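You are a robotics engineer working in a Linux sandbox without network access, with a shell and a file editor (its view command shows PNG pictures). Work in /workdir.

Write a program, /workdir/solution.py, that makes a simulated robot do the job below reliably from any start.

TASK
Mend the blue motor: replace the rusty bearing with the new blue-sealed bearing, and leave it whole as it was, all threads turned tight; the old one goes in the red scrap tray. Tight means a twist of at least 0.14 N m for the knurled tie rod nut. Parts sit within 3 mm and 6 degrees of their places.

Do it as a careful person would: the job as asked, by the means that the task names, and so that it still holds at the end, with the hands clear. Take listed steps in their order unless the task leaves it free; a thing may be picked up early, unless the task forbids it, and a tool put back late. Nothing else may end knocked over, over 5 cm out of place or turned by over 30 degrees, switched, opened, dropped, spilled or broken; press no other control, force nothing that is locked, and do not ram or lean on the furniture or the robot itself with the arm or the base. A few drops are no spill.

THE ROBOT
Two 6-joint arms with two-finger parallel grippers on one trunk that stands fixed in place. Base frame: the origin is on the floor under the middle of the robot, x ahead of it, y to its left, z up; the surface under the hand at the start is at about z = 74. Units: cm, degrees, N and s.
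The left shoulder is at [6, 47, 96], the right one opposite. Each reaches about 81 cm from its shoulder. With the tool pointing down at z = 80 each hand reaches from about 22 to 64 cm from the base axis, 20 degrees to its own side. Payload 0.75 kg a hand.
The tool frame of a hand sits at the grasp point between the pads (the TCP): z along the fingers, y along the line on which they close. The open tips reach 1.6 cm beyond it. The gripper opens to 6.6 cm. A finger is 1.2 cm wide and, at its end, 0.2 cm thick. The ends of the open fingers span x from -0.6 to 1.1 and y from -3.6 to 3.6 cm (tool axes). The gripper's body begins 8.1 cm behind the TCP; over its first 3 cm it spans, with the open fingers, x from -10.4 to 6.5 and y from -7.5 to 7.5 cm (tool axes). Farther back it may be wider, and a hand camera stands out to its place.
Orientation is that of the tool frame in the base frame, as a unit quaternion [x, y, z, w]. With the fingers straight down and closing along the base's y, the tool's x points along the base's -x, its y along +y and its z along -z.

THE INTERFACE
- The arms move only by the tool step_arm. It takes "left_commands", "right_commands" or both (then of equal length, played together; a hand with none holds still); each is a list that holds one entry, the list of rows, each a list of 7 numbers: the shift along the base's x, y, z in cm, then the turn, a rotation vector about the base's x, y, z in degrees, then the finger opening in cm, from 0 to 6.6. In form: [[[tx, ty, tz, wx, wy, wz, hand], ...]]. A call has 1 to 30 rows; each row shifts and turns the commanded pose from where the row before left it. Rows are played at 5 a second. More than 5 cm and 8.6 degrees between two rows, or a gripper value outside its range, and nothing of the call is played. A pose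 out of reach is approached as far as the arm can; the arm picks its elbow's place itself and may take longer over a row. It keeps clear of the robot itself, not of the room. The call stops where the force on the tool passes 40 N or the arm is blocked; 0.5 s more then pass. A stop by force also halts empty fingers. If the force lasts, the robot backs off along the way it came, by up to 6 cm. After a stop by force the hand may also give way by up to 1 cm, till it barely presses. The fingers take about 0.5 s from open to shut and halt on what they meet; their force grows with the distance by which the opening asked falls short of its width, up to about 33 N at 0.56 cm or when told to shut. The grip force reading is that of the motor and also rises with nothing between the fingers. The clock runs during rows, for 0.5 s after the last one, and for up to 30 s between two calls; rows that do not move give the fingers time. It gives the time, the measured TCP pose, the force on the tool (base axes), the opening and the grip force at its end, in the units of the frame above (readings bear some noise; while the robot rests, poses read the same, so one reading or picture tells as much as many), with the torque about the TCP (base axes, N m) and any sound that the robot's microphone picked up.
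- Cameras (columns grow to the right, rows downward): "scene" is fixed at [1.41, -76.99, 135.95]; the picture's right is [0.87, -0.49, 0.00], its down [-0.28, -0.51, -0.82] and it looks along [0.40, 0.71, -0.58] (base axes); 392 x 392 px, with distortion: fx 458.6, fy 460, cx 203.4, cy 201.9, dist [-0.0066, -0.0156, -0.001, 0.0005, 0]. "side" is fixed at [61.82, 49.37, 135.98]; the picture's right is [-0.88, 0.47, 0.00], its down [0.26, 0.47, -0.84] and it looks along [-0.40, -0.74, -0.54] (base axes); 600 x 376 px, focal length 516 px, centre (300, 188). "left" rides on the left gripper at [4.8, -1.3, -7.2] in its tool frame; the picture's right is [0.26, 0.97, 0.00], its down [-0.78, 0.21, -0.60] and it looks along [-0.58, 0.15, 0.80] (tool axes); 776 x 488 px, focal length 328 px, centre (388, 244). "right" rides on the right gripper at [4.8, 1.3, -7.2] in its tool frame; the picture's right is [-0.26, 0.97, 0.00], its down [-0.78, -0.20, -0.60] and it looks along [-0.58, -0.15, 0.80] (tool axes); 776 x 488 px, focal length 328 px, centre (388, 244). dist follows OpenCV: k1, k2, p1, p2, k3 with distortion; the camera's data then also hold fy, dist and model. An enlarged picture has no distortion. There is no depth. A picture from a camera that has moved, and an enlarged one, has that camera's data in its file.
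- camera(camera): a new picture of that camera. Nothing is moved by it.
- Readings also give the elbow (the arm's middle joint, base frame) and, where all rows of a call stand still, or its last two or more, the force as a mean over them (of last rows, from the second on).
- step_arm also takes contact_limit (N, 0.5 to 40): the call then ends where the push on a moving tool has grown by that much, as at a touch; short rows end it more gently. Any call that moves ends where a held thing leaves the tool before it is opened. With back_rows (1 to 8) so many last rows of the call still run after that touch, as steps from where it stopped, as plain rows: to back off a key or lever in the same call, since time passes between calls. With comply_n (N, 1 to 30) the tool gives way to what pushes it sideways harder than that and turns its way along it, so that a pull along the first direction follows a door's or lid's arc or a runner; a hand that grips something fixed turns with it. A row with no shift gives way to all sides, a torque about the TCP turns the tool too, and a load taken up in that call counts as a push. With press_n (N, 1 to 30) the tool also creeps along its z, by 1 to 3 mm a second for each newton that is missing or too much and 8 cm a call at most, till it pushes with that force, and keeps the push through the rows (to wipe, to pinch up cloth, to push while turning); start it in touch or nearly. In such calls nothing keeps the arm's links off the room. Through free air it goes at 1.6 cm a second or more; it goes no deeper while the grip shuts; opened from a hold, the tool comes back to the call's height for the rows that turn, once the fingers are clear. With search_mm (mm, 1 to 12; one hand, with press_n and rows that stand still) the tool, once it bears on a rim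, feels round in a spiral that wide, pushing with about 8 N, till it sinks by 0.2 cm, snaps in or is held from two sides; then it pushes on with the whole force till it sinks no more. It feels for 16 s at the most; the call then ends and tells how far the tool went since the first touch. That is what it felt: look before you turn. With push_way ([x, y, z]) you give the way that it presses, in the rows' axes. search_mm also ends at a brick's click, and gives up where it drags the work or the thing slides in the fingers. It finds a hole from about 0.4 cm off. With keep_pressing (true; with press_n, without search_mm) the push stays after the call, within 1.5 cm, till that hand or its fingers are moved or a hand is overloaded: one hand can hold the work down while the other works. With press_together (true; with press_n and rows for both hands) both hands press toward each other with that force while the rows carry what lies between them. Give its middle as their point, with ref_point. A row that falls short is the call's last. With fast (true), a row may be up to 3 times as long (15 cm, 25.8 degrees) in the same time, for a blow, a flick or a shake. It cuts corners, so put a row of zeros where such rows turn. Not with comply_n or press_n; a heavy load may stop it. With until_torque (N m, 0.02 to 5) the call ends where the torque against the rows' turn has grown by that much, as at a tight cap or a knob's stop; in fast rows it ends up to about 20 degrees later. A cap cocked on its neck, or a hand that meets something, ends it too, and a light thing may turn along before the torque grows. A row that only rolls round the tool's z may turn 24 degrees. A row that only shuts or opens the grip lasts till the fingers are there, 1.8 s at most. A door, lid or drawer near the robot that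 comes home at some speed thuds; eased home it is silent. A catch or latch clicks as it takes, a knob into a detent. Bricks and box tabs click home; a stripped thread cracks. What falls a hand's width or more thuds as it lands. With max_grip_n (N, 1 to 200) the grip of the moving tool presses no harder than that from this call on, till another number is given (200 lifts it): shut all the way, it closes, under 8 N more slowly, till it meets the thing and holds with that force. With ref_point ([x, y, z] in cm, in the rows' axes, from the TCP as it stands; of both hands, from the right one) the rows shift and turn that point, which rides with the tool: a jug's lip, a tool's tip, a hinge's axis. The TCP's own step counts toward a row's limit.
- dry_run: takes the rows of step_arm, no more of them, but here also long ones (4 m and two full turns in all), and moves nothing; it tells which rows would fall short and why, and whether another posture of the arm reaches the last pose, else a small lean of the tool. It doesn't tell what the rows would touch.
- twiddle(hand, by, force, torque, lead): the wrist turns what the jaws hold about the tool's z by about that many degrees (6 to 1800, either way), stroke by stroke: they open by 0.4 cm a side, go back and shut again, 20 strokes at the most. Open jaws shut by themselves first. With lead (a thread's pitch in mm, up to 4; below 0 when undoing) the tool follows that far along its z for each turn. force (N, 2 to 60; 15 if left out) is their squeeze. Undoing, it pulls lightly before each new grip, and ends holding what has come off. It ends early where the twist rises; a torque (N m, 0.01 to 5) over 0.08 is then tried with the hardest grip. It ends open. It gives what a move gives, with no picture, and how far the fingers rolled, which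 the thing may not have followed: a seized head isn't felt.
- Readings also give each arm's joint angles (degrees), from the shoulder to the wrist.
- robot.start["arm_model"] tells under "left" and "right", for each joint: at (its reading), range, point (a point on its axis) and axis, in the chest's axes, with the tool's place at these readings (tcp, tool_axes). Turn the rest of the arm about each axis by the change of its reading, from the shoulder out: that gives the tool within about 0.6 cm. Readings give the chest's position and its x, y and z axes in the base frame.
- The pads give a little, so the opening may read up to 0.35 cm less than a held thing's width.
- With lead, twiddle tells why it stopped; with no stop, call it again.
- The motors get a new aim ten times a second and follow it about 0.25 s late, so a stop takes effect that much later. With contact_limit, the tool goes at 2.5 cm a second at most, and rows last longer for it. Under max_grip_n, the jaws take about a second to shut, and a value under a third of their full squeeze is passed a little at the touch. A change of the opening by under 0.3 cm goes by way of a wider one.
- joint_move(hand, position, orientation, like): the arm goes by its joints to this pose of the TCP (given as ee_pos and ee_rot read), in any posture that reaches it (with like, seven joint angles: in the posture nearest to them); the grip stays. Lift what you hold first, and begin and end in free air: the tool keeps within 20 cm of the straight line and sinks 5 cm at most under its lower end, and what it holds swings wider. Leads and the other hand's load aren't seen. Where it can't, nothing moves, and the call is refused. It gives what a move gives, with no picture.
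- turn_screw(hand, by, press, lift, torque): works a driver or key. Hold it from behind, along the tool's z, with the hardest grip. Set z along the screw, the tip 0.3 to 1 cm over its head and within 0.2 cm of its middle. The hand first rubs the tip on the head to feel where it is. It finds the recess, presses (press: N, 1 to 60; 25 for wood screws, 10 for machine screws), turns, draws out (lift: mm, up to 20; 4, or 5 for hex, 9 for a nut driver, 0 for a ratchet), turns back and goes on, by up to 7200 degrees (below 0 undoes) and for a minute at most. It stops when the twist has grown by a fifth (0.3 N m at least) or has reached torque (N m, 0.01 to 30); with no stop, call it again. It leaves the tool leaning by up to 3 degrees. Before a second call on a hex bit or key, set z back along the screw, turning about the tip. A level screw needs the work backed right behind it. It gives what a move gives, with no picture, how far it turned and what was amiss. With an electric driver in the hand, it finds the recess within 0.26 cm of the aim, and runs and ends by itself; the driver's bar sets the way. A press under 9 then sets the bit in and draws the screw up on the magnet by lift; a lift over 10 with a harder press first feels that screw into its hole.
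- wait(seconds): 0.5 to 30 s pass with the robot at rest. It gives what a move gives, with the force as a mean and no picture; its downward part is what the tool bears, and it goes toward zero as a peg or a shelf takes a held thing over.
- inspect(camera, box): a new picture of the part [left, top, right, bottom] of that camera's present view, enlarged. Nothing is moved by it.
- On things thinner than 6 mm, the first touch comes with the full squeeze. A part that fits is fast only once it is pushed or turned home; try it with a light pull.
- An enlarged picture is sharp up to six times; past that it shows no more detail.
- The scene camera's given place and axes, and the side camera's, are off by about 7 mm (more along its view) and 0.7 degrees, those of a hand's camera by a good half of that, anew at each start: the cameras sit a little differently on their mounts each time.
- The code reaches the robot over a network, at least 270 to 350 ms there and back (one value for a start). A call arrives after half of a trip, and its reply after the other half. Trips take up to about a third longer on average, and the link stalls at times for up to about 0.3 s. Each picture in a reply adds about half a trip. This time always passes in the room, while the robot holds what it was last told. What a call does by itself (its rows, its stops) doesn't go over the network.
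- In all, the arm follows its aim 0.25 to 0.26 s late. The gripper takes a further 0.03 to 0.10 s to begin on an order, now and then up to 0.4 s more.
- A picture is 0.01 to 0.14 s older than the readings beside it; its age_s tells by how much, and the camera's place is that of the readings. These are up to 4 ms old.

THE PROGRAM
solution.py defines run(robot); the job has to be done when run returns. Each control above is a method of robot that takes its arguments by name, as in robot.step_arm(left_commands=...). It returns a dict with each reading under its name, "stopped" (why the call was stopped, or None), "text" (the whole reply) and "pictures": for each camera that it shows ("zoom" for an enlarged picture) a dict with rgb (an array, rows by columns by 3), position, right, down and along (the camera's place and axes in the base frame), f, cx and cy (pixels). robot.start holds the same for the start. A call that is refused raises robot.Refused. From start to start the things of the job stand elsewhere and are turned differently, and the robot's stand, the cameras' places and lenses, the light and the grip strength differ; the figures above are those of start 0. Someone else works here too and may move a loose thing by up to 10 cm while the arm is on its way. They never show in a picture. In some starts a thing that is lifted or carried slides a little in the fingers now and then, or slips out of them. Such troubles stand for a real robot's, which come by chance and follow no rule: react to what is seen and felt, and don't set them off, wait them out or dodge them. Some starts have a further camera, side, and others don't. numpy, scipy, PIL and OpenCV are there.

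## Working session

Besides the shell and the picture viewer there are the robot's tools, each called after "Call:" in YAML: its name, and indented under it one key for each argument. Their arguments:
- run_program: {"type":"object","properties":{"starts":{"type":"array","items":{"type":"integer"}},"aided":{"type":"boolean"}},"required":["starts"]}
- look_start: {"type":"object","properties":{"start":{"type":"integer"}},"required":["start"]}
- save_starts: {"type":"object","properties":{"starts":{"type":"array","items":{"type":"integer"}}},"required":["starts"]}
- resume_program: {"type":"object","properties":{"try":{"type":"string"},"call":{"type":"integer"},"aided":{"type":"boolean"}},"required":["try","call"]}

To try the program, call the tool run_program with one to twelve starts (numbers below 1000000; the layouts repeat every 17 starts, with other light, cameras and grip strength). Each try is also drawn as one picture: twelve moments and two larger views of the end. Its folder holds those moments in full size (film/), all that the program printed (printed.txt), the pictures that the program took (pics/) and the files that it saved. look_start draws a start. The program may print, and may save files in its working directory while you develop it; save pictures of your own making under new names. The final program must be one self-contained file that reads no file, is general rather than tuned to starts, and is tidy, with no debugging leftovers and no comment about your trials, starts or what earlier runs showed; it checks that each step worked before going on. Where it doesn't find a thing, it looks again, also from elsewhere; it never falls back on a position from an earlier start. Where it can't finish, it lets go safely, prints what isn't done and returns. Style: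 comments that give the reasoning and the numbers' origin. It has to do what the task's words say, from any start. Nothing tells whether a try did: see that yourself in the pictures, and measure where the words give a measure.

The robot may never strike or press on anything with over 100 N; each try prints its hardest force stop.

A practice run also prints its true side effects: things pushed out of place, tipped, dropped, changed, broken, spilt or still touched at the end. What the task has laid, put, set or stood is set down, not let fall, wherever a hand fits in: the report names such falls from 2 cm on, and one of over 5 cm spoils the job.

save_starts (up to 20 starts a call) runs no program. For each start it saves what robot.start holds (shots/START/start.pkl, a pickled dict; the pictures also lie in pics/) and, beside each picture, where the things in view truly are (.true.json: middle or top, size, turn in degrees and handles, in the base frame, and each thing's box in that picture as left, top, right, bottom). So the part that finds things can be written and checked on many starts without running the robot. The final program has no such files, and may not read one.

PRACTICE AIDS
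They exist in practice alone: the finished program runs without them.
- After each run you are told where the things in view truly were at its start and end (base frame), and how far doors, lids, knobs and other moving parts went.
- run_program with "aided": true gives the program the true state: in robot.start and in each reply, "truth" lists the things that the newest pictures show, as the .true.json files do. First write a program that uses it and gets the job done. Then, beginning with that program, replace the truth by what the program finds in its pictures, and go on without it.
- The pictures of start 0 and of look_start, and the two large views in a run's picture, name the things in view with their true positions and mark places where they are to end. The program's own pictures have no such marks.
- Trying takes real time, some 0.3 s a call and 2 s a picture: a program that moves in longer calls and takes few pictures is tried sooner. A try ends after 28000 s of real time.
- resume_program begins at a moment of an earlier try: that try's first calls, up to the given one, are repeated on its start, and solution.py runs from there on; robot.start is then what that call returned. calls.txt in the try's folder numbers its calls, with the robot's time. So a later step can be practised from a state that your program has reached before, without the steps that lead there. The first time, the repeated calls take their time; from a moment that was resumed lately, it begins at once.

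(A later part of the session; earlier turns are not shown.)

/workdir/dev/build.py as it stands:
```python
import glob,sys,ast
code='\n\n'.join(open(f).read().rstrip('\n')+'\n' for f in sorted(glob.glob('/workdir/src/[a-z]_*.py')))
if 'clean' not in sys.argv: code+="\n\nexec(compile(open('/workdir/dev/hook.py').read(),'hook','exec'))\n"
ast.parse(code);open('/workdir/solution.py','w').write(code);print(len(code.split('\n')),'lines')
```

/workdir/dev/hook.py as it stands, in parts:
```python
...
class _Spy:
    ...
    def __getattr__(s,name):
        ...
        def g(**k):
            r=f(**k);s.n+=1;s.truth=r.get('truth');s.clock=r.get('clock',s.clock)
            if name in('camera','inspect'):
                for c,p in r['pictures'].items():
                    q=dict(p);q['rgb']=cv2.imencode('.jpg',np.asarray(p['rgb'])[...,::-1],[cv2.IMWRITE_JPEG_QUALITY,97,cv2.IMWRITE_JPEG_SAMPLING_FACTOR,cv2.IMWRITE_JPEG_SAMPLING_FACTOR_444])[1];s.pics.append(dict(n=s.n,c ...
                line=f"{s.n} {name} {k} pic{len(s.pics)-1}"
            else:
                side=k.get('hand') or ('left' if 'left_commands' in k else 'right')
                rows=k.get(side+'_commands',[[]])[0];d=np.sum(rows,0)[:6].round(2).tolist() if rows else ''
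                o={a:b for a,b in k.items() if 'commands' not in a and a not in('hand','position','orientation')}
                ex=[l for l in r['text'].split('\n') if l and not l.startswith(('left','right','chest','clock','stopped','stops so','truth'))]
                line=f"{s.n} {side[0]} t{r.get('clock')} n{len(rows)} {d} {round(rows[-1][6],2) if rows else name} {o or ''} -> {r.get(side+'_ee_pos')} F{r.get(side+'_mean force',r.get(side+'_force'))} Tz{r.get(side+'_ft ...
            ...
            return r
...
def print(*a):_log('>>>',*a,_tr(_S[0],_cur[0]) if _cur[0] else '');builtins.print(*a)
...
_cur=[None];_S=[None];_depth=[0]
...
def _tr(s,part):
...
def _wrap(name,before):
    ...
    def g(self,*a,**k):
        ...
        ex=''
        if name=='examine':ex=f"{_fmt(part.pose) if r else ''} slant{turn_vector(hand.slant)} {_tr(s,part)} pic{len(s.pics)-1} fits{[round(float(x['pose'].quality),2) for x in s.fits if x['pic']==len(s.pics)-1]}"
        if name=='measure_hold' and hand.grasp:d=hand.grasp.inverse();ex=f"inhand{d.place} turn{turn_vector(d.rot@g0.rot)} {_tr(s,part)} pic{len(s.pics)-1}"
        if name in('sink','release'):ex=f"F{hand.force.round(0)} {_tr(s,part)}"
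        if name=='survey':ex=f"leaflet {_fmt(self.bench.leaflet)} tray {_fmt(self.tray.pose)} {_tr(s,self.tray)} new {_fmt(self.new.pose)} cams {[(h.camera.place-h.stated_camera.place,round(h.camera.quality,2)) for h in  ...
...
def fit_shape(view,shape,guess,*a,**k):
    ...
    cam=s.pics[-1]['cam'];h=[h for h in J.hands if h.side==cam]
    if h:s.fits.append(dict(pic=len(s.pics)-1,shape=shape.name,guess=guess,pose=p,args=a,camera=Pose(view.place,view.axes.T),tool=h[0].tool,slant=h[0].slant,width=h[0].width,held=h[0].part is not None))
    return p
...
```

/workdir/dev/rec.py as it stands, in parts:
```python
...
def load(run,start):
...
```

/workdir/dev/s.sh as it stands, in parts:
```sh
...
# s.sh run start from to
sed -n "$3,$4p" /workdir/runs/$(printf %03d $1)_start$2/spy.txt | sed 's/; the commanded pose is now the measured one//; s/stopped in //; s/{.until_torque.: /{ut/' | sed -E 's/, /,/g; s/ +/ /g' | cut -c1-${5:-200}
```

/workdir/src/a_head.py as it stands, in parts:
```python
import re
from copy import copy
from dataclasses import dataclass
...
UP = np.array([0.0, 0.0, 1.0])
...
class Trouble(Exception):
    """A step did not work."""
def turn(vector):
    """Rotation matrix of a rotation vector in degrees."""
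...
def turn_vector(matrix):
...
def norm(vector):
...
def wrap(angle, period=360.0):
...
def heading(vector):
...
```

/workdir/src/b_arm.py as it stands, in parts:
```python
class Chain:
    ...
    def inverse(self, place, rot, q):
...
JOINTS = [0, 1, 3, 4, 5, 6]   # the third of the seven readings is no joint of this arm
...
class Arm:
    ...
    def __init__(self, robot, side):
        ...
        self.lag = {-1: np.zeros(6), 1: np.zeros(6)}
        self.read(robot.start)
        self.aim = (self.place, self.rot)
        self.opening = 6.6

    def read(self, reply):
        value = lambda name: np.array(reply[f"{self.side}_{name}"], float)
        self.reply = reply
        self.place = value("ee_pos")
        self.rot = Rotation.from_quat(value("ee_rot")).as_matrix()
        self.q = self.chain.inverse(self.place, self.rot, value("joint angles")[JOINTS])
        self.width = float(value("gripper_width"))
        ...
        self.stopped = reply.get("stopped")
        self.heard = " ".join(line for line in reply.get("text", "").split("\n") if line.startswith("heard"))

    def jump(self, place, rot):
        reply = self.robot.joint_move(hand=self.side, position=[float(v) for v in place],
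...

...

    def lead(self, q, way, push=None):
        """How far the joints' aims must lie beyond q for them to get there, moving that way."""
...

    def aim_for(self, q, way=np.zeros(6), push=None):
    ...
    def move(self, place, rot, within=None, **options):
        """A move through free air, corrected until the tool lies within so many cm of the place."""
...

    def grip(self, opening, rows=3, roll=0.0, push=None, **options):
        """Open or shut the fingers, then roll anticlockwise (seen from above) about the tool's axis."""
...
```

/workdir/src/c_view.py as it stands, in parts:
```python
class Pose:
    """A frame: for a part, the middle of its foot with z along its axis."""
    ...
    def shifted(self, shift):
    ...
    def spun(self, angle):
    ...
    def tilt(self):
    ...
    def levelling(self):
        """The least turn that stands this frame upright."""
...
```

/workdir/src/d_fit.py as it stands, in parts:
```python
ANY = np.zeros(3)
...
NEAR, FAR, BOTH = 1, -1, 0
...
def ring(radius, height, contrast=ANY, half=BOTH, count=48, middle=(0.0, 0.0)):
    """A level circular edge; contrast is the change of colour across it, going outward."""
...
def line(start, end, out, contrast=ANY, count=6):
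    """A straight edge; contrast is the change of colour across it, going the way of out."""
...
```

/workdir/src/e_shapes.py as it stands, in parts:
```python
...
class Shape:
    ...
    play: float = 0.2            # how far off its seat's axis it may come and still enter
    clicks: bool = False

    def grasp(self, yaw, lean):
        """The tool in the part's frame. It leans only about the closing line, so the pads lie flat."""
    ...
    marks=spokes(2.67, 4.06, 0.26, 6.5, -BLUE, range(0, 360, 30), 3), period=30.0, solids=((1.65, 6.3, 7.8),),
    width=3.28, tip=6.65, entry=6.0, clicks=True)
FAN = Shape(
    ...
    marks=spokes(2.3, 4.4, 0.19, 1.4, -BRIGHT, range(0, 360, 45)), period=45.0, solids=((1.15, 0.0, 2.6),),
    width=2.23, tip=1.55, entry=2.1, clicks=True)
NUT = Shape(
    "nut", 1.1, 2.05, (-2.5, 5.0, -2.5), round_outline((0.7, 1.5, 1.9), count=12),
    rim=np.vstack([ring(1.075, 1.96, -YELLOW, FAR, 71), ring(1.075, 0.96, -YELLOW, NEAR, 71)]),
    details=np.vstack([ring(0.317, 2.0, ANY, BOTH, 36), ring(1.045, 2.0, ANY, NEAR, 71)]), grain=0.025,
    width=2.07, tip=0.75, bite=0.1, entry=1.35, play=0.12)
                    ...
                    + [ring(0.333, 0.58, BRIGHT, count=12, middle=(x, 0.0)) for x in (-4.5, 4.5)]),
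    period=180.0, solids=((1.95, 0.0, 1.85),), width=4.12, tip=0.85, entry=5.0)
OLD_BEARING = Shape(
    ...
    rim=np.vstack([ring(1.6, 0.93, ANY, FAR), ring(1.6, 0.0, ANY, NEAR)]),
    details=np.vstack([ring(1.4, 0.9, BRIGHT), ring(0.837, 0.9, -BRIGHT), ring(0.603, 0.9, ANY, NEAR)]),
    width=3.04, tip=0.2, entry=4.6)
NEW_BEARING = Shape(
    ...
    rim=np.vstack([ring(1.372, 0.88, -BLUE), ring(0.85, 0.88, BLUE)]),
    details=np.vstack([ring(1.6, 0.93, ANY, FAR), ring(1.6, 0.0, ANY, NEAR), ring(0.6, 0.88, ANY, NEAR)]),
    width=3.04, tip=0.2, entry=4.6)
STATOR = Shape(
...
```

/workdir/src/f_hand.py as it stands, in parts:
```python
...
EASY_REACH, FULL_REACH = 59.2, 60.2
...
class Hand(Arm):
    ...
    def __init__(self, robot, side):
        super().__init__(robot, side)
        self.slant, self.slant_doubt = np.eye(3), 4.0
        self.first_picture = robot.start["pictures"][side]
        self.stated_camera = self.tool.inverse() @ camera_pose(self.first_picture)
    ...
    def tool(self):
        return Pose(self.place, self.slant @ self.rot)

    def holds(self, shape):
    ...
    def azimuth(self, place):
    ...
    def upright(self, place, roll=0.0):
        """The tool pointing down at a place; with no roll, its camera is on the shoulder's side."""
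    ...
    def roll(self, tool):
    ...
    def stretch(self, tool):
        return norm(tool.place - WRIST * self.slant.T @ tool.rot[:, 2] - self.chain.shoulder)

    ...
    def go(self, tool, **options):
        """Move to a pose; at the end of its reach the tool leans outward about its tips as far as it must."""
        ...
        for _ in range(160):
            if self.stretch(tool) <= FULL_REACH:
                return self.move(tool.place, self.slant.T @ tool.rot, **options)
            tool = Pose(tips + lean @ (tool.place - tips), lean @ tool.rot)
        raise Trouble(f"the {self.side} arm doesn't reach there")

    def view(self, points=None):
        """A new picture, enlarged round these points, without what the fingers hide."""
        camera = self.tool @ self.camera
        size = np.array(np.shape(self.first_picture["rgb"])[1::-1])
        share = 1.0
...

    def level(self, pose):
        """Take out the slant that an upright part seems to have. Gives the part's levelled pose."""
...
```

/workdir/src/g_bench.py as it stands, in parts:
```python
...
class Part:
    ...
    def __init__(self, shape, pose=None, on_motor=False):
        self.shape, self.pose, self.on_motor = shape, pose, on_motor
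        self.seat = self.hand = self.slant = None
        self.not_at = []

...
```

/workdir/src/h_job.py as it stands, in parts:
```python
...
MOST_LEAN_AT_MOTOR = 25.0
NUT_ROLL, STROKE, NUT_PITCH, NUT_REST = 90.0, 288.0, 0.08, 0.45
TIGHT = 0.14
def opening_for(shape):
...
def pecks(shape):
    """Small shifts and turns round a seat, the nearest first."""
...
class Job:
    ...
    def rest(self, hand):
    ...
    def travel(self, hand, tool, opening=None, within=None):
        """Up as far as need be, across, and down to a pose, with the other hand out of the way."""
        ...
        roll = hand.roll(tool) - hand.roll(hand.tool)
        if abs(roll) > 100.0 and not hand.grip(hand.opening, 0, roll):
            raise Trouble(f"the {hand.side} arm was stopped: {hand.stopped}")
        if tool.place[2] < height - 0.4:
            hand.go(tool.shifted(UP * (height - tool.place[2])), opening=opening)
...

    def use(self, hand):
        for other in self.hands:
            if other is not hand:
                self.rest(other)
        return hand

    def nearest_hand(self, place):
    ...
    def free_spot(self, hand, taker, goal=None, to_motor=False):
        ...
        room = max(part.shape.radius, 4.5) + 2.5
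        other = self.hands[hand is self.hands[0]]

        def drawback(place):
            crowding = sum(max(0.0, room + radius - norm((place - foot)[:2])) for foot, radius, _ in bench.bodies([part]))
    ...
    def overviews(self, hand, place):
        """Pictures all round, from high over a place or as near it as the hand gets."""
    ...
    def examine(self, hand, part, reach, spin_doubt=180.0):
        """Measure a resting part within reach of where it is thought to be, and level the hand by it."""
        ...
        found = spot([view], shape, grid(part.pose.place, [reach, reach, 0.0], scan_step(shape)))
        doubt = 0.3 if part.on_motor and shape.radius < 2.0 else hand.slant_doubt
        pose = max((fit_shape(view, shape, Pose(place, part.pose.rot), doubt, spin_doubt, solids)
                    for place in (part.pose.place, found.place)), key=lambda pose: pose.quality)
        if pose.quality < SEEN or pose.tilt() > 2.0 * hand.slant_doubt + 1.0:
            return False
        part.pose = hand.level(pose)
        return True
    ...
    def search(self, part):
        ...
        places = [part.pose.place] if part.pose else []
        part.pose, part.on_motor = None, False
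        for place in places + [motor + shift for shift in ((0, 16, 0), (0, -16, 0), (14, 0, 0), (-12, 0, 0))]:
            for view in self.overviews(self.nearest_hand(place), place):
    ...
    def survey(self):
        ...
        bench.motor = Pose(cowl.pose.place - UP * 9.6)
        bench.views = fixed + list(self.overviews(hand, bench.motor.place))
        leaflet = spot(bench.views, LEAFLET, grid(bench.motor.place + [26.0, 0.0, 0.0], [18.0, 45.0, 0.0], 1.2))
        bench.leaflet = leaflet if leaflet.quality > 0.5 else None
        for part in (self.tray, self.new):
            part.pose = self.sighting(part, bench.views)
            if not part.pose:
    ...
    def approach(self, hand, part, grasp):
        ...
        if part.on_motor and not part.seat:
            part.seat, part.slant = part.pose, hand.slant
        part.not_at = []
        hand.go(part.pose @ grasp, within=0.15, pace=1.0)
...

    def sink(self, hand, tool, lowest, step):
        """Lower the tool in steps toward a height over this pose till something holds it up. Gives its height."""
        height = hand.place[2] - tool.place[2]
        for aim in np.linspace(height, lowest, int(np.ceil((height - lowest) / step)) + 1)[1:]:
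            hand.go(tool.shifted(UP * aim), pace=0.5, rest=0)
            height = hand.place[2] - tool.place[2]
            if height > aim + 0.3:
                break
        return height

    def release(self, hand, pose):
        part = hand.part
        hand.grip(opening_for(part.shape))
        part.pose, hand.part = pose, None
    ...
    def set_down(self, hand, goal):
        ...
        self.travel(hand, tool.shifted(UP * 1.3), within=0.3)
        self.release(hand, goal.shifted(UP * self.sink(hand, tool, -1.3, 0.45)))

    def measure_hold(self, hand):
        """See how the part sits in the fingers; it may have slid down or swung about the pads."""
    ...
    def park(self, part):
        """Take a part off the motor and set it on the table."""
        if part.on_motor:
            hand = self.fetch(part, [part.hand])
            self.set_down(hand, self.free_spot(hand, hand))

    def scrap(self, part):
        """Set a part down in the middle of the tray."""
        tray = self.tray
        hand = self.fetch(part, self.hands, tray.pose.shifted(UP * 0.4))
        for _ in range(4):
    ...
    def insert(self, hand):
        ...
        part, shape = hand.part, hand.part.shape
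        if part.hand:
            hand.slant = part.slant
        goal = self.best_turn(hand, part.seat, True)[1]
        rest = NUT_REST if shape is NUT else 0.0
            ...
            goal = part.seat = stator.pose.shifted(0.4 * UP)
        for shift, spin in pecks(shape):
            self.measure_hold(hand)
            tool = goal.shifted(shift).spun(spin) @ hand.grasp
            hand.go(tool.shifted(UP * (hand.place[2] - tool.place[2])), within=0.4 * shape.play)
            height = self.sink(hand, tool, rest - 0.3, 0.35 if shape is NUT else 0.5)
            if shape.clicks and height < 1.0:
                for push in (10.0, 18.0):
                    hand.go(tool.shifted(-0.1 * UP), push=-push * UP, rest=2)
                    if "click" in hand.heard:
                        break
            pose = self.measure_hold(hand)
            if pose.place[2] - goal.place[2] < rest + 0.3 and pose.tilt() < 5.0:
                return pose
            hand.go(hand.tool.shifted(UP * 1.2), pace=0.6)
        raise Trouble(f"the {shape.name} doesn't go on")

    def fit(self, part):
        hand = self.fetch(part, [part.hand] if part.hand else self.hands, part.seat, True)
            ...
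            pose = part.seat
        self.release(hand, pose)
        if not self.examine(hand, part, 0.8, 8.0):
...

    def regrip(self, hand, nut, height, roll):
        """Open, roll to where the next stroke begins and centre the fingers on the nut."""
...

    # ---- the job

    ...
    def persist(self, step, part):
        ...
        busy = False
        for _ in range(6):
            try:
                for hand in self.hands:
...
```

```bash
cd /workdir && grep -n "left the tool\|thud" runs/021_start14/spy.txt | sed 's/; the commanded pose is now the measured one//' | cut -c1-260; python3 dev/brief.py 21 | sed -n '/start12/,$p' | cut -c1-200; cd dev; python3 - <<'E'
from rec import *
D=load(21,1)
for c in D['calls']:
    if c['n'] in (90,92,145,147,160,200,268):
        print(c['n'],[(t['name'][:12],t.get('centre'),t.get('tilt')) for t in c['r'].get('truth',[]) if 'nut' in t['name']])
for p in D['pics']:
    print(p['n'],[(t.get('centre'),t.get('tilt')) for t in p['truth'] if 'nut' in t['name']],end=' | ')
E
```

```text
344:344 l t740.5 n13 [0.09, 0.05, 0.02, -19.13, -18.07, -286.8] 0.0 {'until_torque': 0.12} -> [38.54, 12.64, 87.43] F[2.3, -2.0, 0.0] Tz0.03 w0.0 g22.6 stopped in row 13 (left hand): the held thing left the tool  T[37.0, 10.5, 85.6] y79.0 t0
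367:367 l t773.1 n2 [0.0, 0.0, 0.0, -0.41, -0.19, -4.98] 0.0  -> [37.12, 11.4, 88.68] F[1.3, -1.6, 0.8] Tz-0.02 w0.0 g26.4 stopped in row 1 (left hand): the held thing left the tool  T[37.0, 10.5, 85.6] y79.0 t0
483:483 l t960.1 n15 [0.13, 0.27, 0.71, 28.49, 0.07, 286.69] 3.17  -> [37.2, 21.19, 88.91] F[-1.5, 2.1, -1.7] Tz0.06 w3.16 g0.0  ['heard: thud'] T[36.0, 43.1, 75.1] y-152.0 t90
496:496 l t985.1 n13 [-0.07, 0.16, 0.0, -21.19, -3.87, -286.67] 0.0 {'until_torque': 0.12} -> [37.02, 20.77, 87.77] F[0.5, 0.0, -0.9] Tz0.11 w0.02 g25.3 stopped in row 5 (left hand): the held thing left the tool  T[36.0, 43.1, 75.1] y-152.0 t90
699:699 l t1297.2 n13 [0.05, 0.05, 0.01, -21.6, -10.64, -286.34] 0.0 {'until_torque': 0.12} -> [36.97, 20.28, 87.74] F[1.7, -1.7, 0.5] Tz0.02 w0.01 g26.0 stopped in row 6 (left hand): the held thing left the tool  T[40.0, 30.1, 75.1] y45.0 t90
== 021_start12 ['END t 1120.0 calls 573 pics 109 cpu 48']
   [332 t661] fit [nut]         >>> nut: the left arm stays 1.0 cm off its aim T[42.0, 0.5, 86.1] y149.0 t0
   [364 t719] fit [nut]         >>> nut: the nut is nowhere to be seen T-
   [415 t817] fit [nut]         >>> nut: the nut is nowhere to be seen T-
   [455 t894] fit [nut]         >>> nut: the nut is nowhere to be seen T-
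   [495 t971] fit [nut]         >>> nut: the nut is nowhere to be seen T-
   [535 t1048] fit [nut]        >>> nut: the nut is nowhere to be seen T-
   [535 t1048] fit [nut]        <run_path>.Trouble: giving up at the nut
== 021_start14 ['END t 1657.3 calls 915 pics 130 cpu 64']
   [185 t430] fit [new bearing] >>> new bearing: the open motor isn't seen T-
   [281 t594] fit [nut]         ! 344 stopped in row 13 (left hand): the held thing left the tool; the commanded pose is now the measured one []
   [281 t594] fit [nut]         ! 367 stopped in row 1 (left hand): the held thing left the tool; the commanded pose is now the measured one []
   [395 t811] fit [nut]         ! 483  ['heard: thud']
   [395 t811] fit [nut]         ! 496 stopped in row 5 (left hand): the held thing left the tool; the commanded pose is now the measured one []
   [395 t811] fit [nut]         >>> nut: the nut isn't seen on the motor T-
   [546 t1053] fit [nut]        ! 699 stopped in row 6 (left hand): the held thing left the tool; the commanded pose is now the measured one []
   [546 t1053] fit [nut]        >>> nut: the nut isn't seen on the motor T[40.0, 30.1, 75.1] y45.0 t90
   [749 t1366] fit [nut]        >>> nut: the nut is nowhere to be seen T[40.0, 30.1, 75.1] y45.0 t90
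   [803 t1460] fit [nut]        >>> nut: the nut is nowhere to be seen T[40.0, 30.1, 75.1] y45.0 t90
   [841 t1527] fit [nut]        >>> nut: the nut is nowhere to be seen T[40.0, 30.1, 75.1] y45.0 t90
   [879 t1594] fit [nut]        >>> nut: the nut is nowhere to be seen T[40.0, 30.1, 75.1] y45.0 t90
   [879 t1594] fit [nut]        <run_path>.Trouble: giving up at the nut
90 [('knurled tie ', [44.0, 33.9, 76.5], 85), ('knurled tie ', [42.0, 10.5, 85.6], 0)]
92 [('knurled tie ', [44.5, 51.5, 75.1], 90), ('knurled tie ', [42.0, 10.5, 85.6], 0)]
145 [('knurled tie ', [44.5, 51.5, 75.1], 90), ('knurled tie ', [42.5, 10.5, 86.3], 33)]
147 [('knurled tie ', [44.5, 51.5, 75.1], 90), ('knurled tie ', [42.5, 10.5, 86.3], 33)]
160 [('knurled tie ', [44.5, 51.5, 75.1], 90), ('knurled tie ', [42.5, 10.5, 86.3], 33)]
200 [('knurled tie ', [44.5, 51.5, 75.1], 90), ('knurled tie ', [19.6, 19.8, 75.7], 90)]
268 [('knurled tie ', [44.5, 51.5, 75.1], 90), ('knurled tie ', [19.6, 19.8, 75.7], 90)]
3 [([42.0, 19.5, 85.6], 0), ([42.0, 10.5, 85.6], 0)] | 4 [([42.0, 19.5, 85.6], 0), ([42.0, 10.5, 85.6], 0)] | 6 [([42.0, 19.5, 85.6], 0), ([42.0, 10.5, 85.6], 0)] | 8 [([42.0, 19.5, 85.6], 0), ([42.0, 10.5, 85.6], 0)] | 11 [([42.0, 19.5, 85.6], 0), ([42.0, 10.5, 85.6], 0)] | 14 [([42.0, 19.5, 85.6], 0), ([42.0, 10.5, 85.6], 0)] | 17 [([42.0, 19.5, 85.6], 0), ([42.0, 10.5, 85.6], 0)] | 19 [([42.0, 19.5, 85.6], 0), ([42.0, 10.5, 85.6], 0)] | 33 [([42.0, 19.5, 85.6], 0), ([42.0, 10.5, 85.6], 0)] | 36 [([42.0, 19.5, 85.6], 0), ([42.0, 10.5, 85.6], 0)] | 51 [([42.0, 19.5, 85.6], 0), ([42.0, 10.5, 85.6], 0)] | 54 [([42.0, 19.5, 85.6], 0), ([42.0, 10.5, 85.6], 0)] | 56 [([42.0, 19.5, 85.6], 0), ([42.0, 10.5, 85.6], 0)] | 95 [([44.5, 51.5, 75.1], 90), ([42.0, 10.5, 85.6], 0)] | 98 [([44.5, 51.5, 75.1],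 90), ([42.0, 10.5, 85.6], 0)] | 150 [([44.5, 51.5, 75.1], 90), ([42.5, 10.5, 86.3], 33)] | 155 [([44.5, 51.5, 75.1], 90), ([42.5, 10.5, 86.3], 33)] | 164 [([44.5, 51.5, 75.1], 90), ([42.5, 10.5, 86.3], 33)] | 169 [([44.5, 51.5, 75.1], 90), ([42.5, 10.5, 86.3], 33)] | 190 [([44.5, 51.5, 75.1], 90), ([19.6, 19.8, 75.7], 90)] | 195 [([44.5, 51.5, 75.1], 90), ([19.6, 19.8, 75.7], 90)] | 204 [([44.5, 51.5, 75.1], 90), ([19.6, 19.8, 75.7], 90)] | 209 [([44.5, 51.5, 75.1], 90), ([19.6, 19.8, 75.7], 90)] | 218 [([44.5, 51.5, 75.1], 90), ([19.6, 19.8, 75.7], 90)] | 223 [([44.5, 51.5, 75.1], 90), ([19.6, 19.8, 75.7], 90)] | 232 [([44.5, 51.5, 75.1], 90), ([19.6, 19.8, 75.7], 90)] | 237 [([44.5, 51.5, 75.1], 90), ([19.6, 19.8, 75.7], 90)] | 246 [([44.5, 51.5, 75.1], 90), ([19.6, 19.8, 75.7], 90)] | 251 [([44.5, 51.5, 75.1], 90), ([19.6, 19.8, 75.7], 90)] | 260 [([44.5, 51.5, 75.1], 90), ([19.6, 19.8, 75.7], 90)] | 265 [([44.5, 51.5, 75.1], 90), ([19.6, 19.8, 75.7], 90)] | 
```

View /workdir/runs/021_start1/film.png

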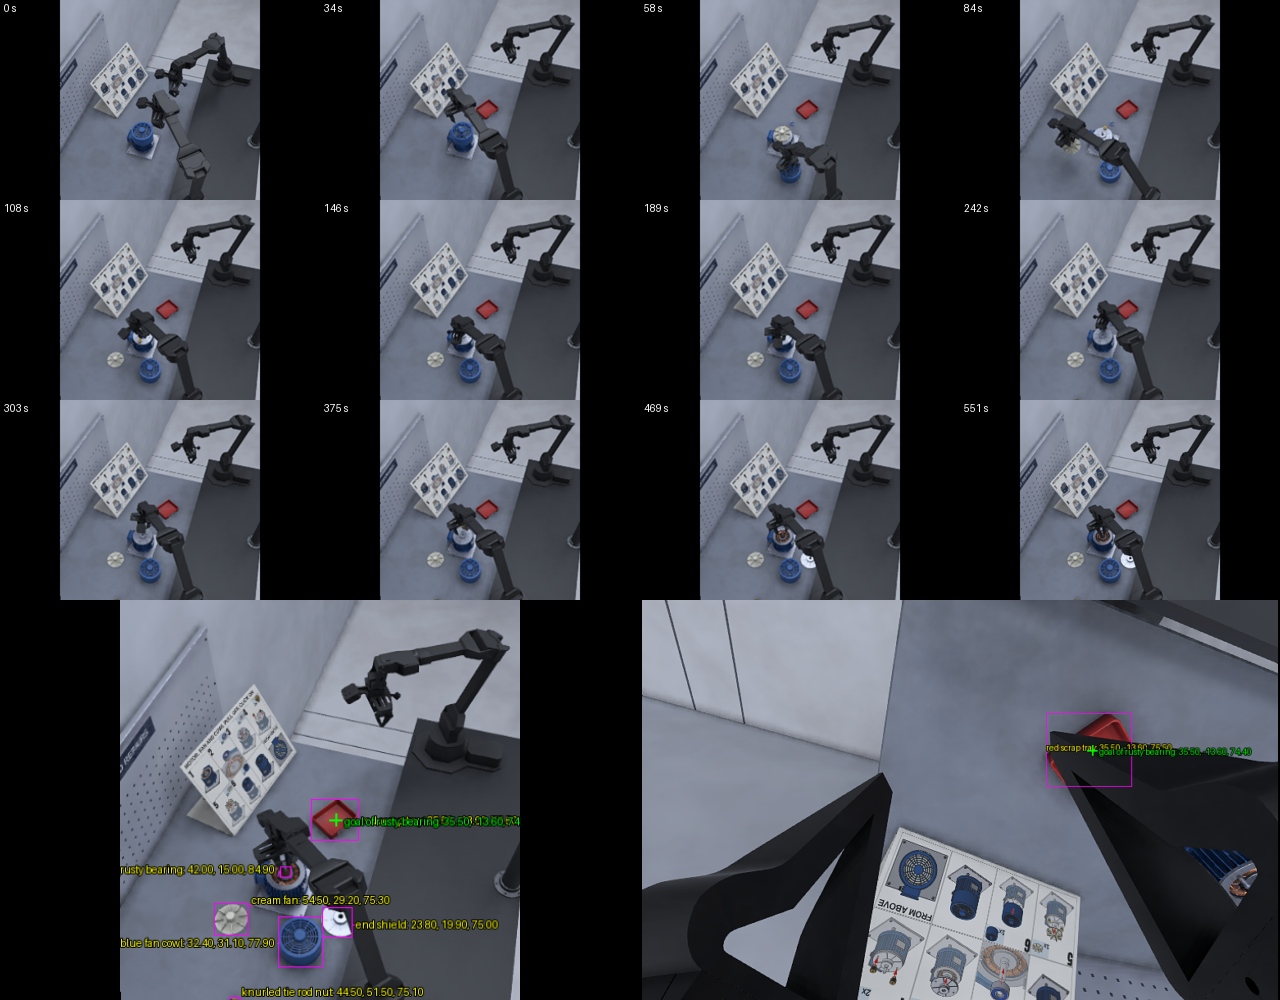

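```bash
cd /workdir/dev && cat > t4.py <<'E'
from rec import *
import sys
def data(run,st):
    D=load(run,st);out={'left':[],'right':[]}
    for i in sorted({f['pic'] for f in D['fits']}):
        F=[f for f in D['fits'] if f['pic']==i];f=max(F,key=lambda f:f['pose'][2])
        if f['held'] and f['shape']!='open motor' or f['pose'][2]<.6 or f['args'][0]<1:continue
        if f['shape'] in('nut','rusty bearing'):continue
        s=turn_vector(Pose(*f['pose']).levelling()@f['slant']);t=Pose(*f['tool'])
        out[D['pics'][i]['cam']].append((t.place,t.rot,s,f['shape']))
    return out
ALL={st:data(21,st) for st in(0,1,2,3,4,5,6,7,10,12,14)}
for st in(0,2,7):
  print(st)
  for p,r,s,n in ALL[st]['left'][:26:2]:
    az=heading(p-[6,47,96]);print('  ',n[:6].ljust(6),p.round(0),'az%4d r%3d lean%3d roll%5d'%(az,norm((p-[6,47,0])[:2]),np.degrees(np.arccos(-r[2,2])),wrap(heading(np.cross(r[:,1],UP))-az)),s[:2].round(1),(turn(-UP*az)@s)[:2].round(1))
for frame in(0,1):
 for L in(20,40,80):
  for zs in(.5,1,2):
    E=[]
    for st in ALL:
      for side,sh in(('left',[6,47,96]),('right',[6,-47,96])):
        A=ALL[st][side]
        if len(A)<3:continue
        X=np.array([(a[0]-19.97*a[1][:,2])*[1,1,zs] for a in A]);Y=np.array([(turn(-UP*heading(a[0]-sh)*frame)@a[2])[:2] for a in A])
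        k=lambda a,b:9*np.exp(-.5*((a[:,None]-b[None])**2).sum(2)/L**2)
        for i in range(2,len(A)):
            if norm(X[i]-X[i-1])<10:continue
            w=np.linalg.solve(k(X[:i],X[:i])+.2*np.eye(i),k(X[:i],X[i:i+1]))[:,0];E.append(norm(w@Y[:i]-Y[i]))
    print(frame,L,zs,len(E),np.percentile(E,[50,90,100]).round(2),end=' | ')
  print()
E
python3 t4.py
```

```text
0
   cowl   [ 36.   4. 102.] az -55 r 52 lean  4 roll   -4 [ 1.  -0.8] [1.3 0.4]
   cowl   [37. -0. 94.] az -56 r 56 lean  7 roll    0 [ 1.1 -0.9] [1.3 0.5]
   fan    [37. -0. 92.] az -56 r 56 lean  0 roll  -60 [ 0.5 -0.5] [0.7 0.1]
   end sh [37. -0. 94.] az -56 r 56 lean  4 roll   -5 [ 1.  -0.5] [1.  0.6]
   end sh [31. 32. 84.] az -31 r 29 lean  0 roll  -28 [0.8 0.1] [0.6 0.5]
   end sh [37. -1. 89.] az -56 r 57 lean  0 roll  -29 [ 0.6 -0.9] [ 1.1 -0. ]
2
   cowl   [ 36.  16. 102.] az -45 r 42 lean  0 roll    1 [-1.6  1.8] [-2.4  0.1]
   cowl   [37. 15. 94.] az -45 r 44 lean  0 roll    0 [-1.6  2. ] [-2.5  0.2]
   fan    [37. 15. 92.] az -45 r 44 lean  0 roll    0 [-1.8  1.6] [-2.4 -0.1]
   end sh [37. 15. 94.] az -45 r 44 lean  0 roll    0 [-1.7  2.3] [-2.9  0.4]
   new be [36. -1. 81.] az -57 r 56 lean 15 roll  -92 [-2.   1.2] [-2.1 -1. ]
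   open m [38. 15. 92.] az -45 r 45 lean 15 roll    0 [ 0.2 -0.1] [0.2 0.1]
   end sh [56. 19. 79.] az -29 r 56 lean  0 roll   61 [-2.1  1.2] [-2.4  0.1]
   fan    [33. 33. 85.] az -27 r 30 lean  1 roll   12 [-1.5  0.9] [-1.7  0.1]
7
   cowl   [ 35.  12. 102.] az -50 r 45 lean  0 roll    5 [-0.3 -0.8] [ 0.4 -0.8]
   cowl   [37. 10. 94.] az -49 r 48 lean  0 roll    6 [-0.4 -0.6] [ 0.2 -0.7]
   fan    [37. 10. 92.] az -49 r 48 lean  0 roll    6 [-0.6 -0.9] [ 0.3 -1. ]
   end sh [37. 10. 94.] az -49 r 48 lean  0 roll    8 [-0.3 -0.4] [ 0.1 -0.5]
0 20 0.5 32 [0.97 2.7  4.6 ] | 0 20 1 32 [1.05 2.74 4.91] | 0 20 2 83 [0.47 2.03 4.62] | 
0 40 0.5 32 [0.99 2.41 3.67] | 0 40 1 32 [0.99 2.36 3.79] | 0 40 2 83 [0.44 1.6  3.95] | 
0 80 0.5 32 [1.02 2.24 2.65] | 0 80 1 32 [1.04 2.13 2.59] | 0 80 2 83 [0.44 1.39 2.63] | 
1 20 0.5 32 [1.03 2.41 4.5 ] | 1 20 1 32 [1.05 2.3  4.8 ] | 1 20 2 83 [0.48 1.86 4.72] | 
1 40 0.5 32 [0.64 1.88 3.51] | 1 40 1 32 [0.73 1.87 3.64] | 1 40 2 83 [0.43 1.13 3.82] | 
1 80 0.5 32 [0.69 1.5  2.57] | 1 80 1 32 [0.66 1.45 2.57] | 1 80 2 83 [0.38 1.11 2.62] | 
```

```bash
cd /workdir && cp -r src src_021 && python3 - <<'E'
import re
def sub(f,a,b):
    s=open(f).read();assert s.count(a)==1,(f,a,s.count(a));open(f,'w').write(s.replace(a,b))
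f='src/b_arm.py'
s=open(f).read()
a=s.index('    def jump(');b=s.index('    def lead(')
s=s[:a]+'''    def jump(self, place, rot, **options):
        """Go by the joints. This also sets the robot's commanded pose outright."""
        place = np.round(place, 2)
        self.read(self.robot.joint_move(hand=self.side, position=place.tolist(),
                                        orientation=Rotation.from_matrix(rot).as_quat().tolist(), **options))
        self.aim = None if self.stopped else (place, rot)

    def anchor(self):
        """After a stop the commanded pose isn't known: command the one that holds the arm where it is."""
        try:
            self.jump(*self.aim_for(self.q), like=self.joints.tolist())
        except self.robot.Refused:
            self.aim = None
        return self.aim or self.aim_for(self.q)

    def play(self, poses, **options):
        """Command these (place, orientation, opening) in turn. False if the robot stopped."""
        rows, aims = [], [self.aim or self.anchor()]
        for place, rot, opening in poses:
            shift, spin = place - aims[-1][0], turn_vector(rot @ aims[-1][1].T)
            pure_roll = norm(shift) < 0.01 and norm(np.cross(spin, rot[:, 2])) < 0.05
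            parts = int(max(1, np.ceil(norm(shift) / 4.8), np.ceil(norm(spin) / (23.95 if pure_roll else 8.4))))
            for left in range(parts, 0, -1):
                # The robot takes rows in hundredths; left unrounded, its commanded pose drifts off ours.
                old_place, old_rot = aims[-1]
                row = np.round(np.r_[place - old_place, turn_vector(rot @ old_rot.T)] / left, 2)
                rows.append([*row.tolist(), round(opening, 2)])
                aims.append((old_place + row[:3], turn(row[3:]) @ old_rot))
        for first in range(0, len(rows), 30):
            batch = rows[first:first + 30]
            self.read(self.robot.step_arm(**{f"{self.side}_commands": [batch]}, **options))
            self.aim, self.opening = None if self.stopped else aims[first + len(batch)], batch[-1][6]
            if self.stopped:
                return False
        return True

'''+s[b:]
s=s.replace('''        self.q = self.chain.inverse(self.place, self.rot, value("joint angles")[JOINTS])''','''        self.joints = value("joint angles")
        self.q = self.chain.inverse(self.place, self.rot, self.joints[JOINTS])''')
s=s.replace('''        self.reply = reply\n''','')
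s=s.replace('''        self.heard = " ".join(line for line in reply.get("text", "").split("\\n") if line.startswith("heard"))''','''        self.clicks += "click" in str(reply.get("heard"))''')
s=s.replace('''        self.read(robot.start)
        self.aim = (self.place, self.rot)
        self.opening = 6.6
''','''        self.aim, self.opening, self.clicks = None, 6.6, 0
        self.read(robot.start)
''')
a=s.index('    def grip(')
s=s[:a]+'''    def grip(self, opening, rows=3, roll=0.0, pace=23.9, push=None, squeeze=200.0):
        """Open or shut the fingers, then roll anticlockwise (seen from above) about the tool's axis."""
        place, rot = self.aim_for(self.q, push=push)
        count = int(np.ceil(abs(roll) / pace))
        poses = [(place, rot, self.opening)] + [(place, rot, opening)] * rows
        poses += [(place, turn(-rot[:, 2] * roll * k / count) @ rot, opening) for k in range(1, count + 1)]
        if not self.play(poses, max_grip_n=squeeze):
            raise Trouble(f"the {self.side} arm was stopped: {self.stopped}")
'''
open(f,'w').write(s)
sub('src/a_head.py','import re\n','')
f='src/f_hand.py'
sub(f,'''        self.slant, self.slant_doubt = np.eye(3), 4.0
''','''        self.levellings = [(self.place, np.zeros(3), 4.0)]
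''')
sub(f,'''        return Pose(self.place, self.slant @ self.rot)
''','''        return Pose(self.place, self.slant(self.place)[0] @ self.rot)

    def slant(self, place):
        """The turn from the read tool to the true one at a place, and its doubt, from the nearest levellings."""
        places, slants, doubts = map(np.array, zip(*self.levellings))
        doubts = np.hypot(doubts, np.linalg.norm(places - place, axis=1) / 15.0)
        return turn(turn(UP * self.azimuth(place)) @ np.average(slants, 0, doubts ** -4)), doubts.min()
''')
sub(f,'WRIST * self.slant.T @','WRIST * self.slant(tool.place)[0].T @')
sub(f,'''            if self.stretch(tool) <= FULL_REACH:
                return self.move(tool.place, self.slant.T @ tool.rot, **options)
            tool = Pose(tips + lean @ (tool.place - tips), lean @ tool.rot)
        raise Trouble(f"the {self.side} arm doesn't reach there")
''','''            if self.stretch(tool) <= FULL_REACH:
                break
            tool = Pose(tips + lean @ (tool.place - tips), lean @ tool.rot)
        else:
            raise Trouble(f"the {self.side} arm doesn't reach there")
        self.move(tool.place, self.slant(tool.place)[0].T @ tool.rot, **options)
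        if self.part and not self.holds(self.part.shape):
            raise Trouble(f"the {self.part.shape.name} has left the fingers")
''')
s=open(f).read();a=s.index('    def level(')
s=s[:a]+'''    def level(self, pose, doubt):
        """Learn the slant from how an upright part seems to lean. Gives the part's upright pose."""
        before = self.tool
        if doubt:
            slant = turn_vector(pose.levelling() @ before.rot @ self.rot.T)
            self.levellings.append((self.place, turn(-UP * self.azimuth(self.place)) @ slant, doubt))
        pose = self.tool @ before.inverse() @ pose
        return Pose(pose.place, pose.levelling() @ pose.rot, pose.quality)
'''
open(f,'w').write(s)
f='src/e_shapes.py'
sub(f,'''    clicks: bool = False
''','''    clicks: bool = False
    levels: float = 0.0          # doubt of the tilt that a fit gives; 0 where it is too small to level by
''')
sub(f,'entry=6.0, clicks=True)','entry=6.0, clicks=True, levels=0.4)')
sub(f,'entry=2.1, clicks=True)','entry=2.1, clicks=True, levels=0.5)')
sub(f,'tip=0.85, entry=5.0)','tip=0.85, entry=5.0, levels=0.4)')
sub(f,'''ring(0.6, 0.88, ANY, NEAR)]),
    width=3.04, tip=0.2, entry=4.6)''','''ring(0.6, 0.88, ANY, NEAR)]),
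    width=3.04, tip=0.2, entry=4.6, levels=0.8)''')
sub(f,'''ring(0.603, 0.9, ANY, NEAR)]),
    width=3.04, tip=0.2, entry=4.6)''','''ring(0.603, 0.9, ANY, NEAR)]),
    width=3.04, tip=0.2, entry=4.6, levels=1.0)''')
sub('src/g_bench.py','''        self.seat = self.hand = self.slant = None
''','''        self.seat = self.hand = None
        self.undone = 0.0
''')
f='src/h_job.py'
sub(f,'NUT_ROLL, STROKE, NUT_PITCH, NUT_REST = 90.0, 288.0, 0.08, 0.45','NUT_ROLL, STROKE, NUT_PITCH, NUT_REST = 90.0, 286.0, 0.08, 0.45')
sub(f,'''        if abs(roll) > 100.0 and not hand.grip(hand.opening, 0, roll):
            raise Trouble(f"the {hand.side} arm was stopped: {hand.stopped}")
''','''        if abs(roll) > 100.0:
            hand.grip(hand.opening, 0, roll, 15.0 if hand.part else 23.9)
''')
sub(f,'''        doubt = 0.3 if part.on_motor and shape.radius < 2.0 else hand.slant_doubt
''','''        levels = 0.0 if solids and shape.radius < 2.0 else shape.levels
        doubt = np.hypot(hand.slant(hand.place)[1], 1.0) if levels else 0.5
''')
sub(f,'''pose.tilt() > 2.0 * hand.slant_doubt + 1.0:
            return False
        part.pose = hand.level(pose)''','''pose.tilt() > 2.0 * doubt + 1.5:
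            return False
        part.pose = hand.level(pose, levels)''')
sub(f,'''        bench.views = fixed + list(self.overviews(hand, bench.motor.place))
''','''        bench.views = fixed + list(self.overviews(hand, bench.motor.place))
        other = self.other(hand)
        bench.views.append(next(self.overviews(other, bench.motor.place)))
        self.examine(other, copy(cowl), 4.0)
''')
sub(f,'''    def use(self, hand):
        for other in self.hands:
            if other is not hand:
                self.rest(other)
        return hand
''','''    def other(self, hand):
        return self.hands[hand is self.hands[0]]

    def use(self, hand):
        self.rest(self.other(hand))
        return hand
''')
sub(f,'''        other = self.hands[hand is self.hands[0]]

        def drawback''','''        other = self.other(hand)

        def drawback''')
sub(f,'''            part.seat, part.slant = part.pose, hand.slant
''','''            part.seat = part.pose
''')
sub(f,'''        if part.hand:
            hand.slant = part.slant
''','')
s=open(f).read();a=s.index('    def sink(');b=s.index('    def release(')
s=s[:a]+'''    def sink(self, hand, tool, lowest, step):
        """Lower the tool in steps toward a height over this pose till something holds it up. Gives its height."""
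        height = hand.place[2] - tool.place[2]
        for aim in np.linspace(height, lowest, max(1, int(np.ceil((height - lowest) / step))) + 1)[1:]:
            hand.go(tool.shifted(UP * aim), pace=0.5)
            height = hand.place[2] - tool.place[2]
            if height > aim + 0.25 and hand.force[2] > 4.5 or height > aim + 0.7:
                break
        return height

'''+s[b:]
a=s.index('        for shift, spin in pecks(shape):');b=s.index('    def fit(self')
s=s[:a]+'''        for shift, spin in pecks(shape):
            self.measure_hold(hand)
            tool = goal.shifted(shift).spun(spin) @ hand.grasp
            hand.go(tool.shifted(UP * min(hand.place[2] - tool.place[2], shape.entry + 1.0)), within=0.4 * shape.play)
            clicks = hand.clicks
            height = self.sink(hand, tool, rest - 0.3, 0.3 if shape is NUT else 0.45)
            for push in (8.0, 16.0, 24.0):
                if shape.clicks and height < 1.0 and hand.clicks == clicks:
                    hand.go(tool.shifted(-0.1 * UP), push=-push * UP, rest=2)
            pose = self.measure_hold(hand)
            if pose.place[2] - goal.place[2] < rest + 0.3 and pose.tilt() < 5.0:
                return pose
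            hand.go(hand.tool.shifted(UP * 1.2), pace=0.6)
        raise Trouble(f"the {shape.name} doesn't go on")

'''+s[b:]
a=s.index('    def regrip(');b=s.index('    # ---- the job')
s=s[:a]+'''    def regrip(self, hand, nut, roll):
        """Open, roll to where the next stroke begins and centre the fingers on the nut."""
        hand.part = None
        hand.grip(opening_for(NUT) - 0.1, 2, roll - hand.roll(hand.tool))
        nut.pose = nut.seat.shifted(UP * np.clip(NUT_PITCH * nut.undone / 360.0, 0.0, NUT_REST))
        hand.go(Pose(nut.pose.place) @ NUT.grasp(hand.azimuth(nut.pose.place) + roll, 0.0), within=0.15)

    def stroke(self, hand, nut, angle, **options):
        self.regrip(hand, nut, -angle / 2)
        hand.grip(0.0, 4, angle, **options)
        if not hand.holds(NUT):
            raise Trouble("the fingers lost the nut")
        nut.undone += angle

    def unscrew(self, hand, nut):
        """Stroke after stroke, till a light pull lifts the nut."""
        for _ in range(14):
            self.stroke(hand, nut, STROKE)
            if nut.undone > 4.9 * 360.0:
                before = hand.tool
                hand.go(before.shifted(UP * 0.7), pace=0.35, rest=2)
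                if hand.place[2] > before.place[2] + 0.4 and hand.force[2] > -10.0 and hand.holds(NUT):
                    hand.part, hand.grasp = nut, nut.pose.inverse() @ before
                    return
        raise Trouble("the nut doesn't come off")

    def twist(self, hand):
        """Turn the nut on by a few degrees with the hardest grip. Gives the twist that it bears."""
        hand.grip(0.0, 3, -6.0, 1.0)
        twists = [hand.torque[2]]
        for _ in range(3):
            hand.play([(*hand.aim, 0.0)])
            twists.append(hand.torque[2])
        return float(np.mean(twists))

    def screw_on(self, hand, nut):
        nut.undone = 6.0 * 360.0
        for count in range(14):
            self.stroke(hand, nut, -STROKE, push=-6.0 * UP * (count < 2), squeeze=12.0)
            if count >= 5 and self.twist(hand) > TIGHT + 0.03:
                nut.undone = 0.0
                return
        raise Trouble("the nut turns on and on")

'''+s[b:]
open(f,'w').write(s)
sub('dev/hook.py','slant{turn_vector(hand.slant)}','slant{turn_vector(hand.slant(hand.place)[0])[:2]}')
sub('dev/hook.py','slant=h[0].slant,','slant=h[0].slant(h[0].place)[0],')
sub('dev/hook.py',"if a not in('hand','position','orientation')}","if a not in('hand','position','orientation')}") if 0 else None
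sub('dev/hook.py',"a not in('hand','position','orientation')}","a not in('hand','position','orientation','like') and b!=200}")
sub('dev/hook.py',"        if name in('sink','release')","        if name=='twist':ex=f\"g{s.calls[-1]['r'][hand.side+'_gripper_force']} {_tr(s,_cur[0])}\"\n        if name in('sink','release')")
E
python3 dev/build.py; cd dev; python3 - <<'E'
from rec import *
D=load(21,1)
print({str(c['r'].get('heard')) for c in D['calls']})
E
```

```text
1263 lines
{'None', 'pop', 'thud'}
```

```bash
cd /workdir && python3 - <<'E'
def sub(f,a,b):
    s=open(f).read();assert s.count(a)==1,(f,a,s.count(a));open(f,'w').write(s.replace(a,b))
f='src/h_job.py'
sub(f,'''    def release(self, hand, pose):
        part = hand.part
''','''    def release(self, hand, part, pose):
''')
sub(f,'self.release(hand, goal.shifted(UP * self.sink(hand, tool, -1.3, 0.45)))','self.release(hand, hand.part, goal.shifted(UP * self.sink(hand, tool, -1.3, 0.35)))')
sub(f,'self.release(hand, pose)','self.release(hand, part, pose)')
sub(f,'''        for _ in range(6):
            try:''','''        for _ in range(3):
            try:''')
sub(f,"part.pose, part.on_motor = None, False\n","""if part.on_motor:
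            for roll in (0.0, 90.0, -90.0):
                hand = self.use(part.hand or self.worker)
                self.travel(hand, hand.upright(part.pose.place + UP * 9.0, roll), 6.6)
                if self.examine(hand, part, 2.5):
                    return
        part.pose, part.on_motor = None, False
""")
E
python3 dev/build.py
```

```text
1268 lines
```

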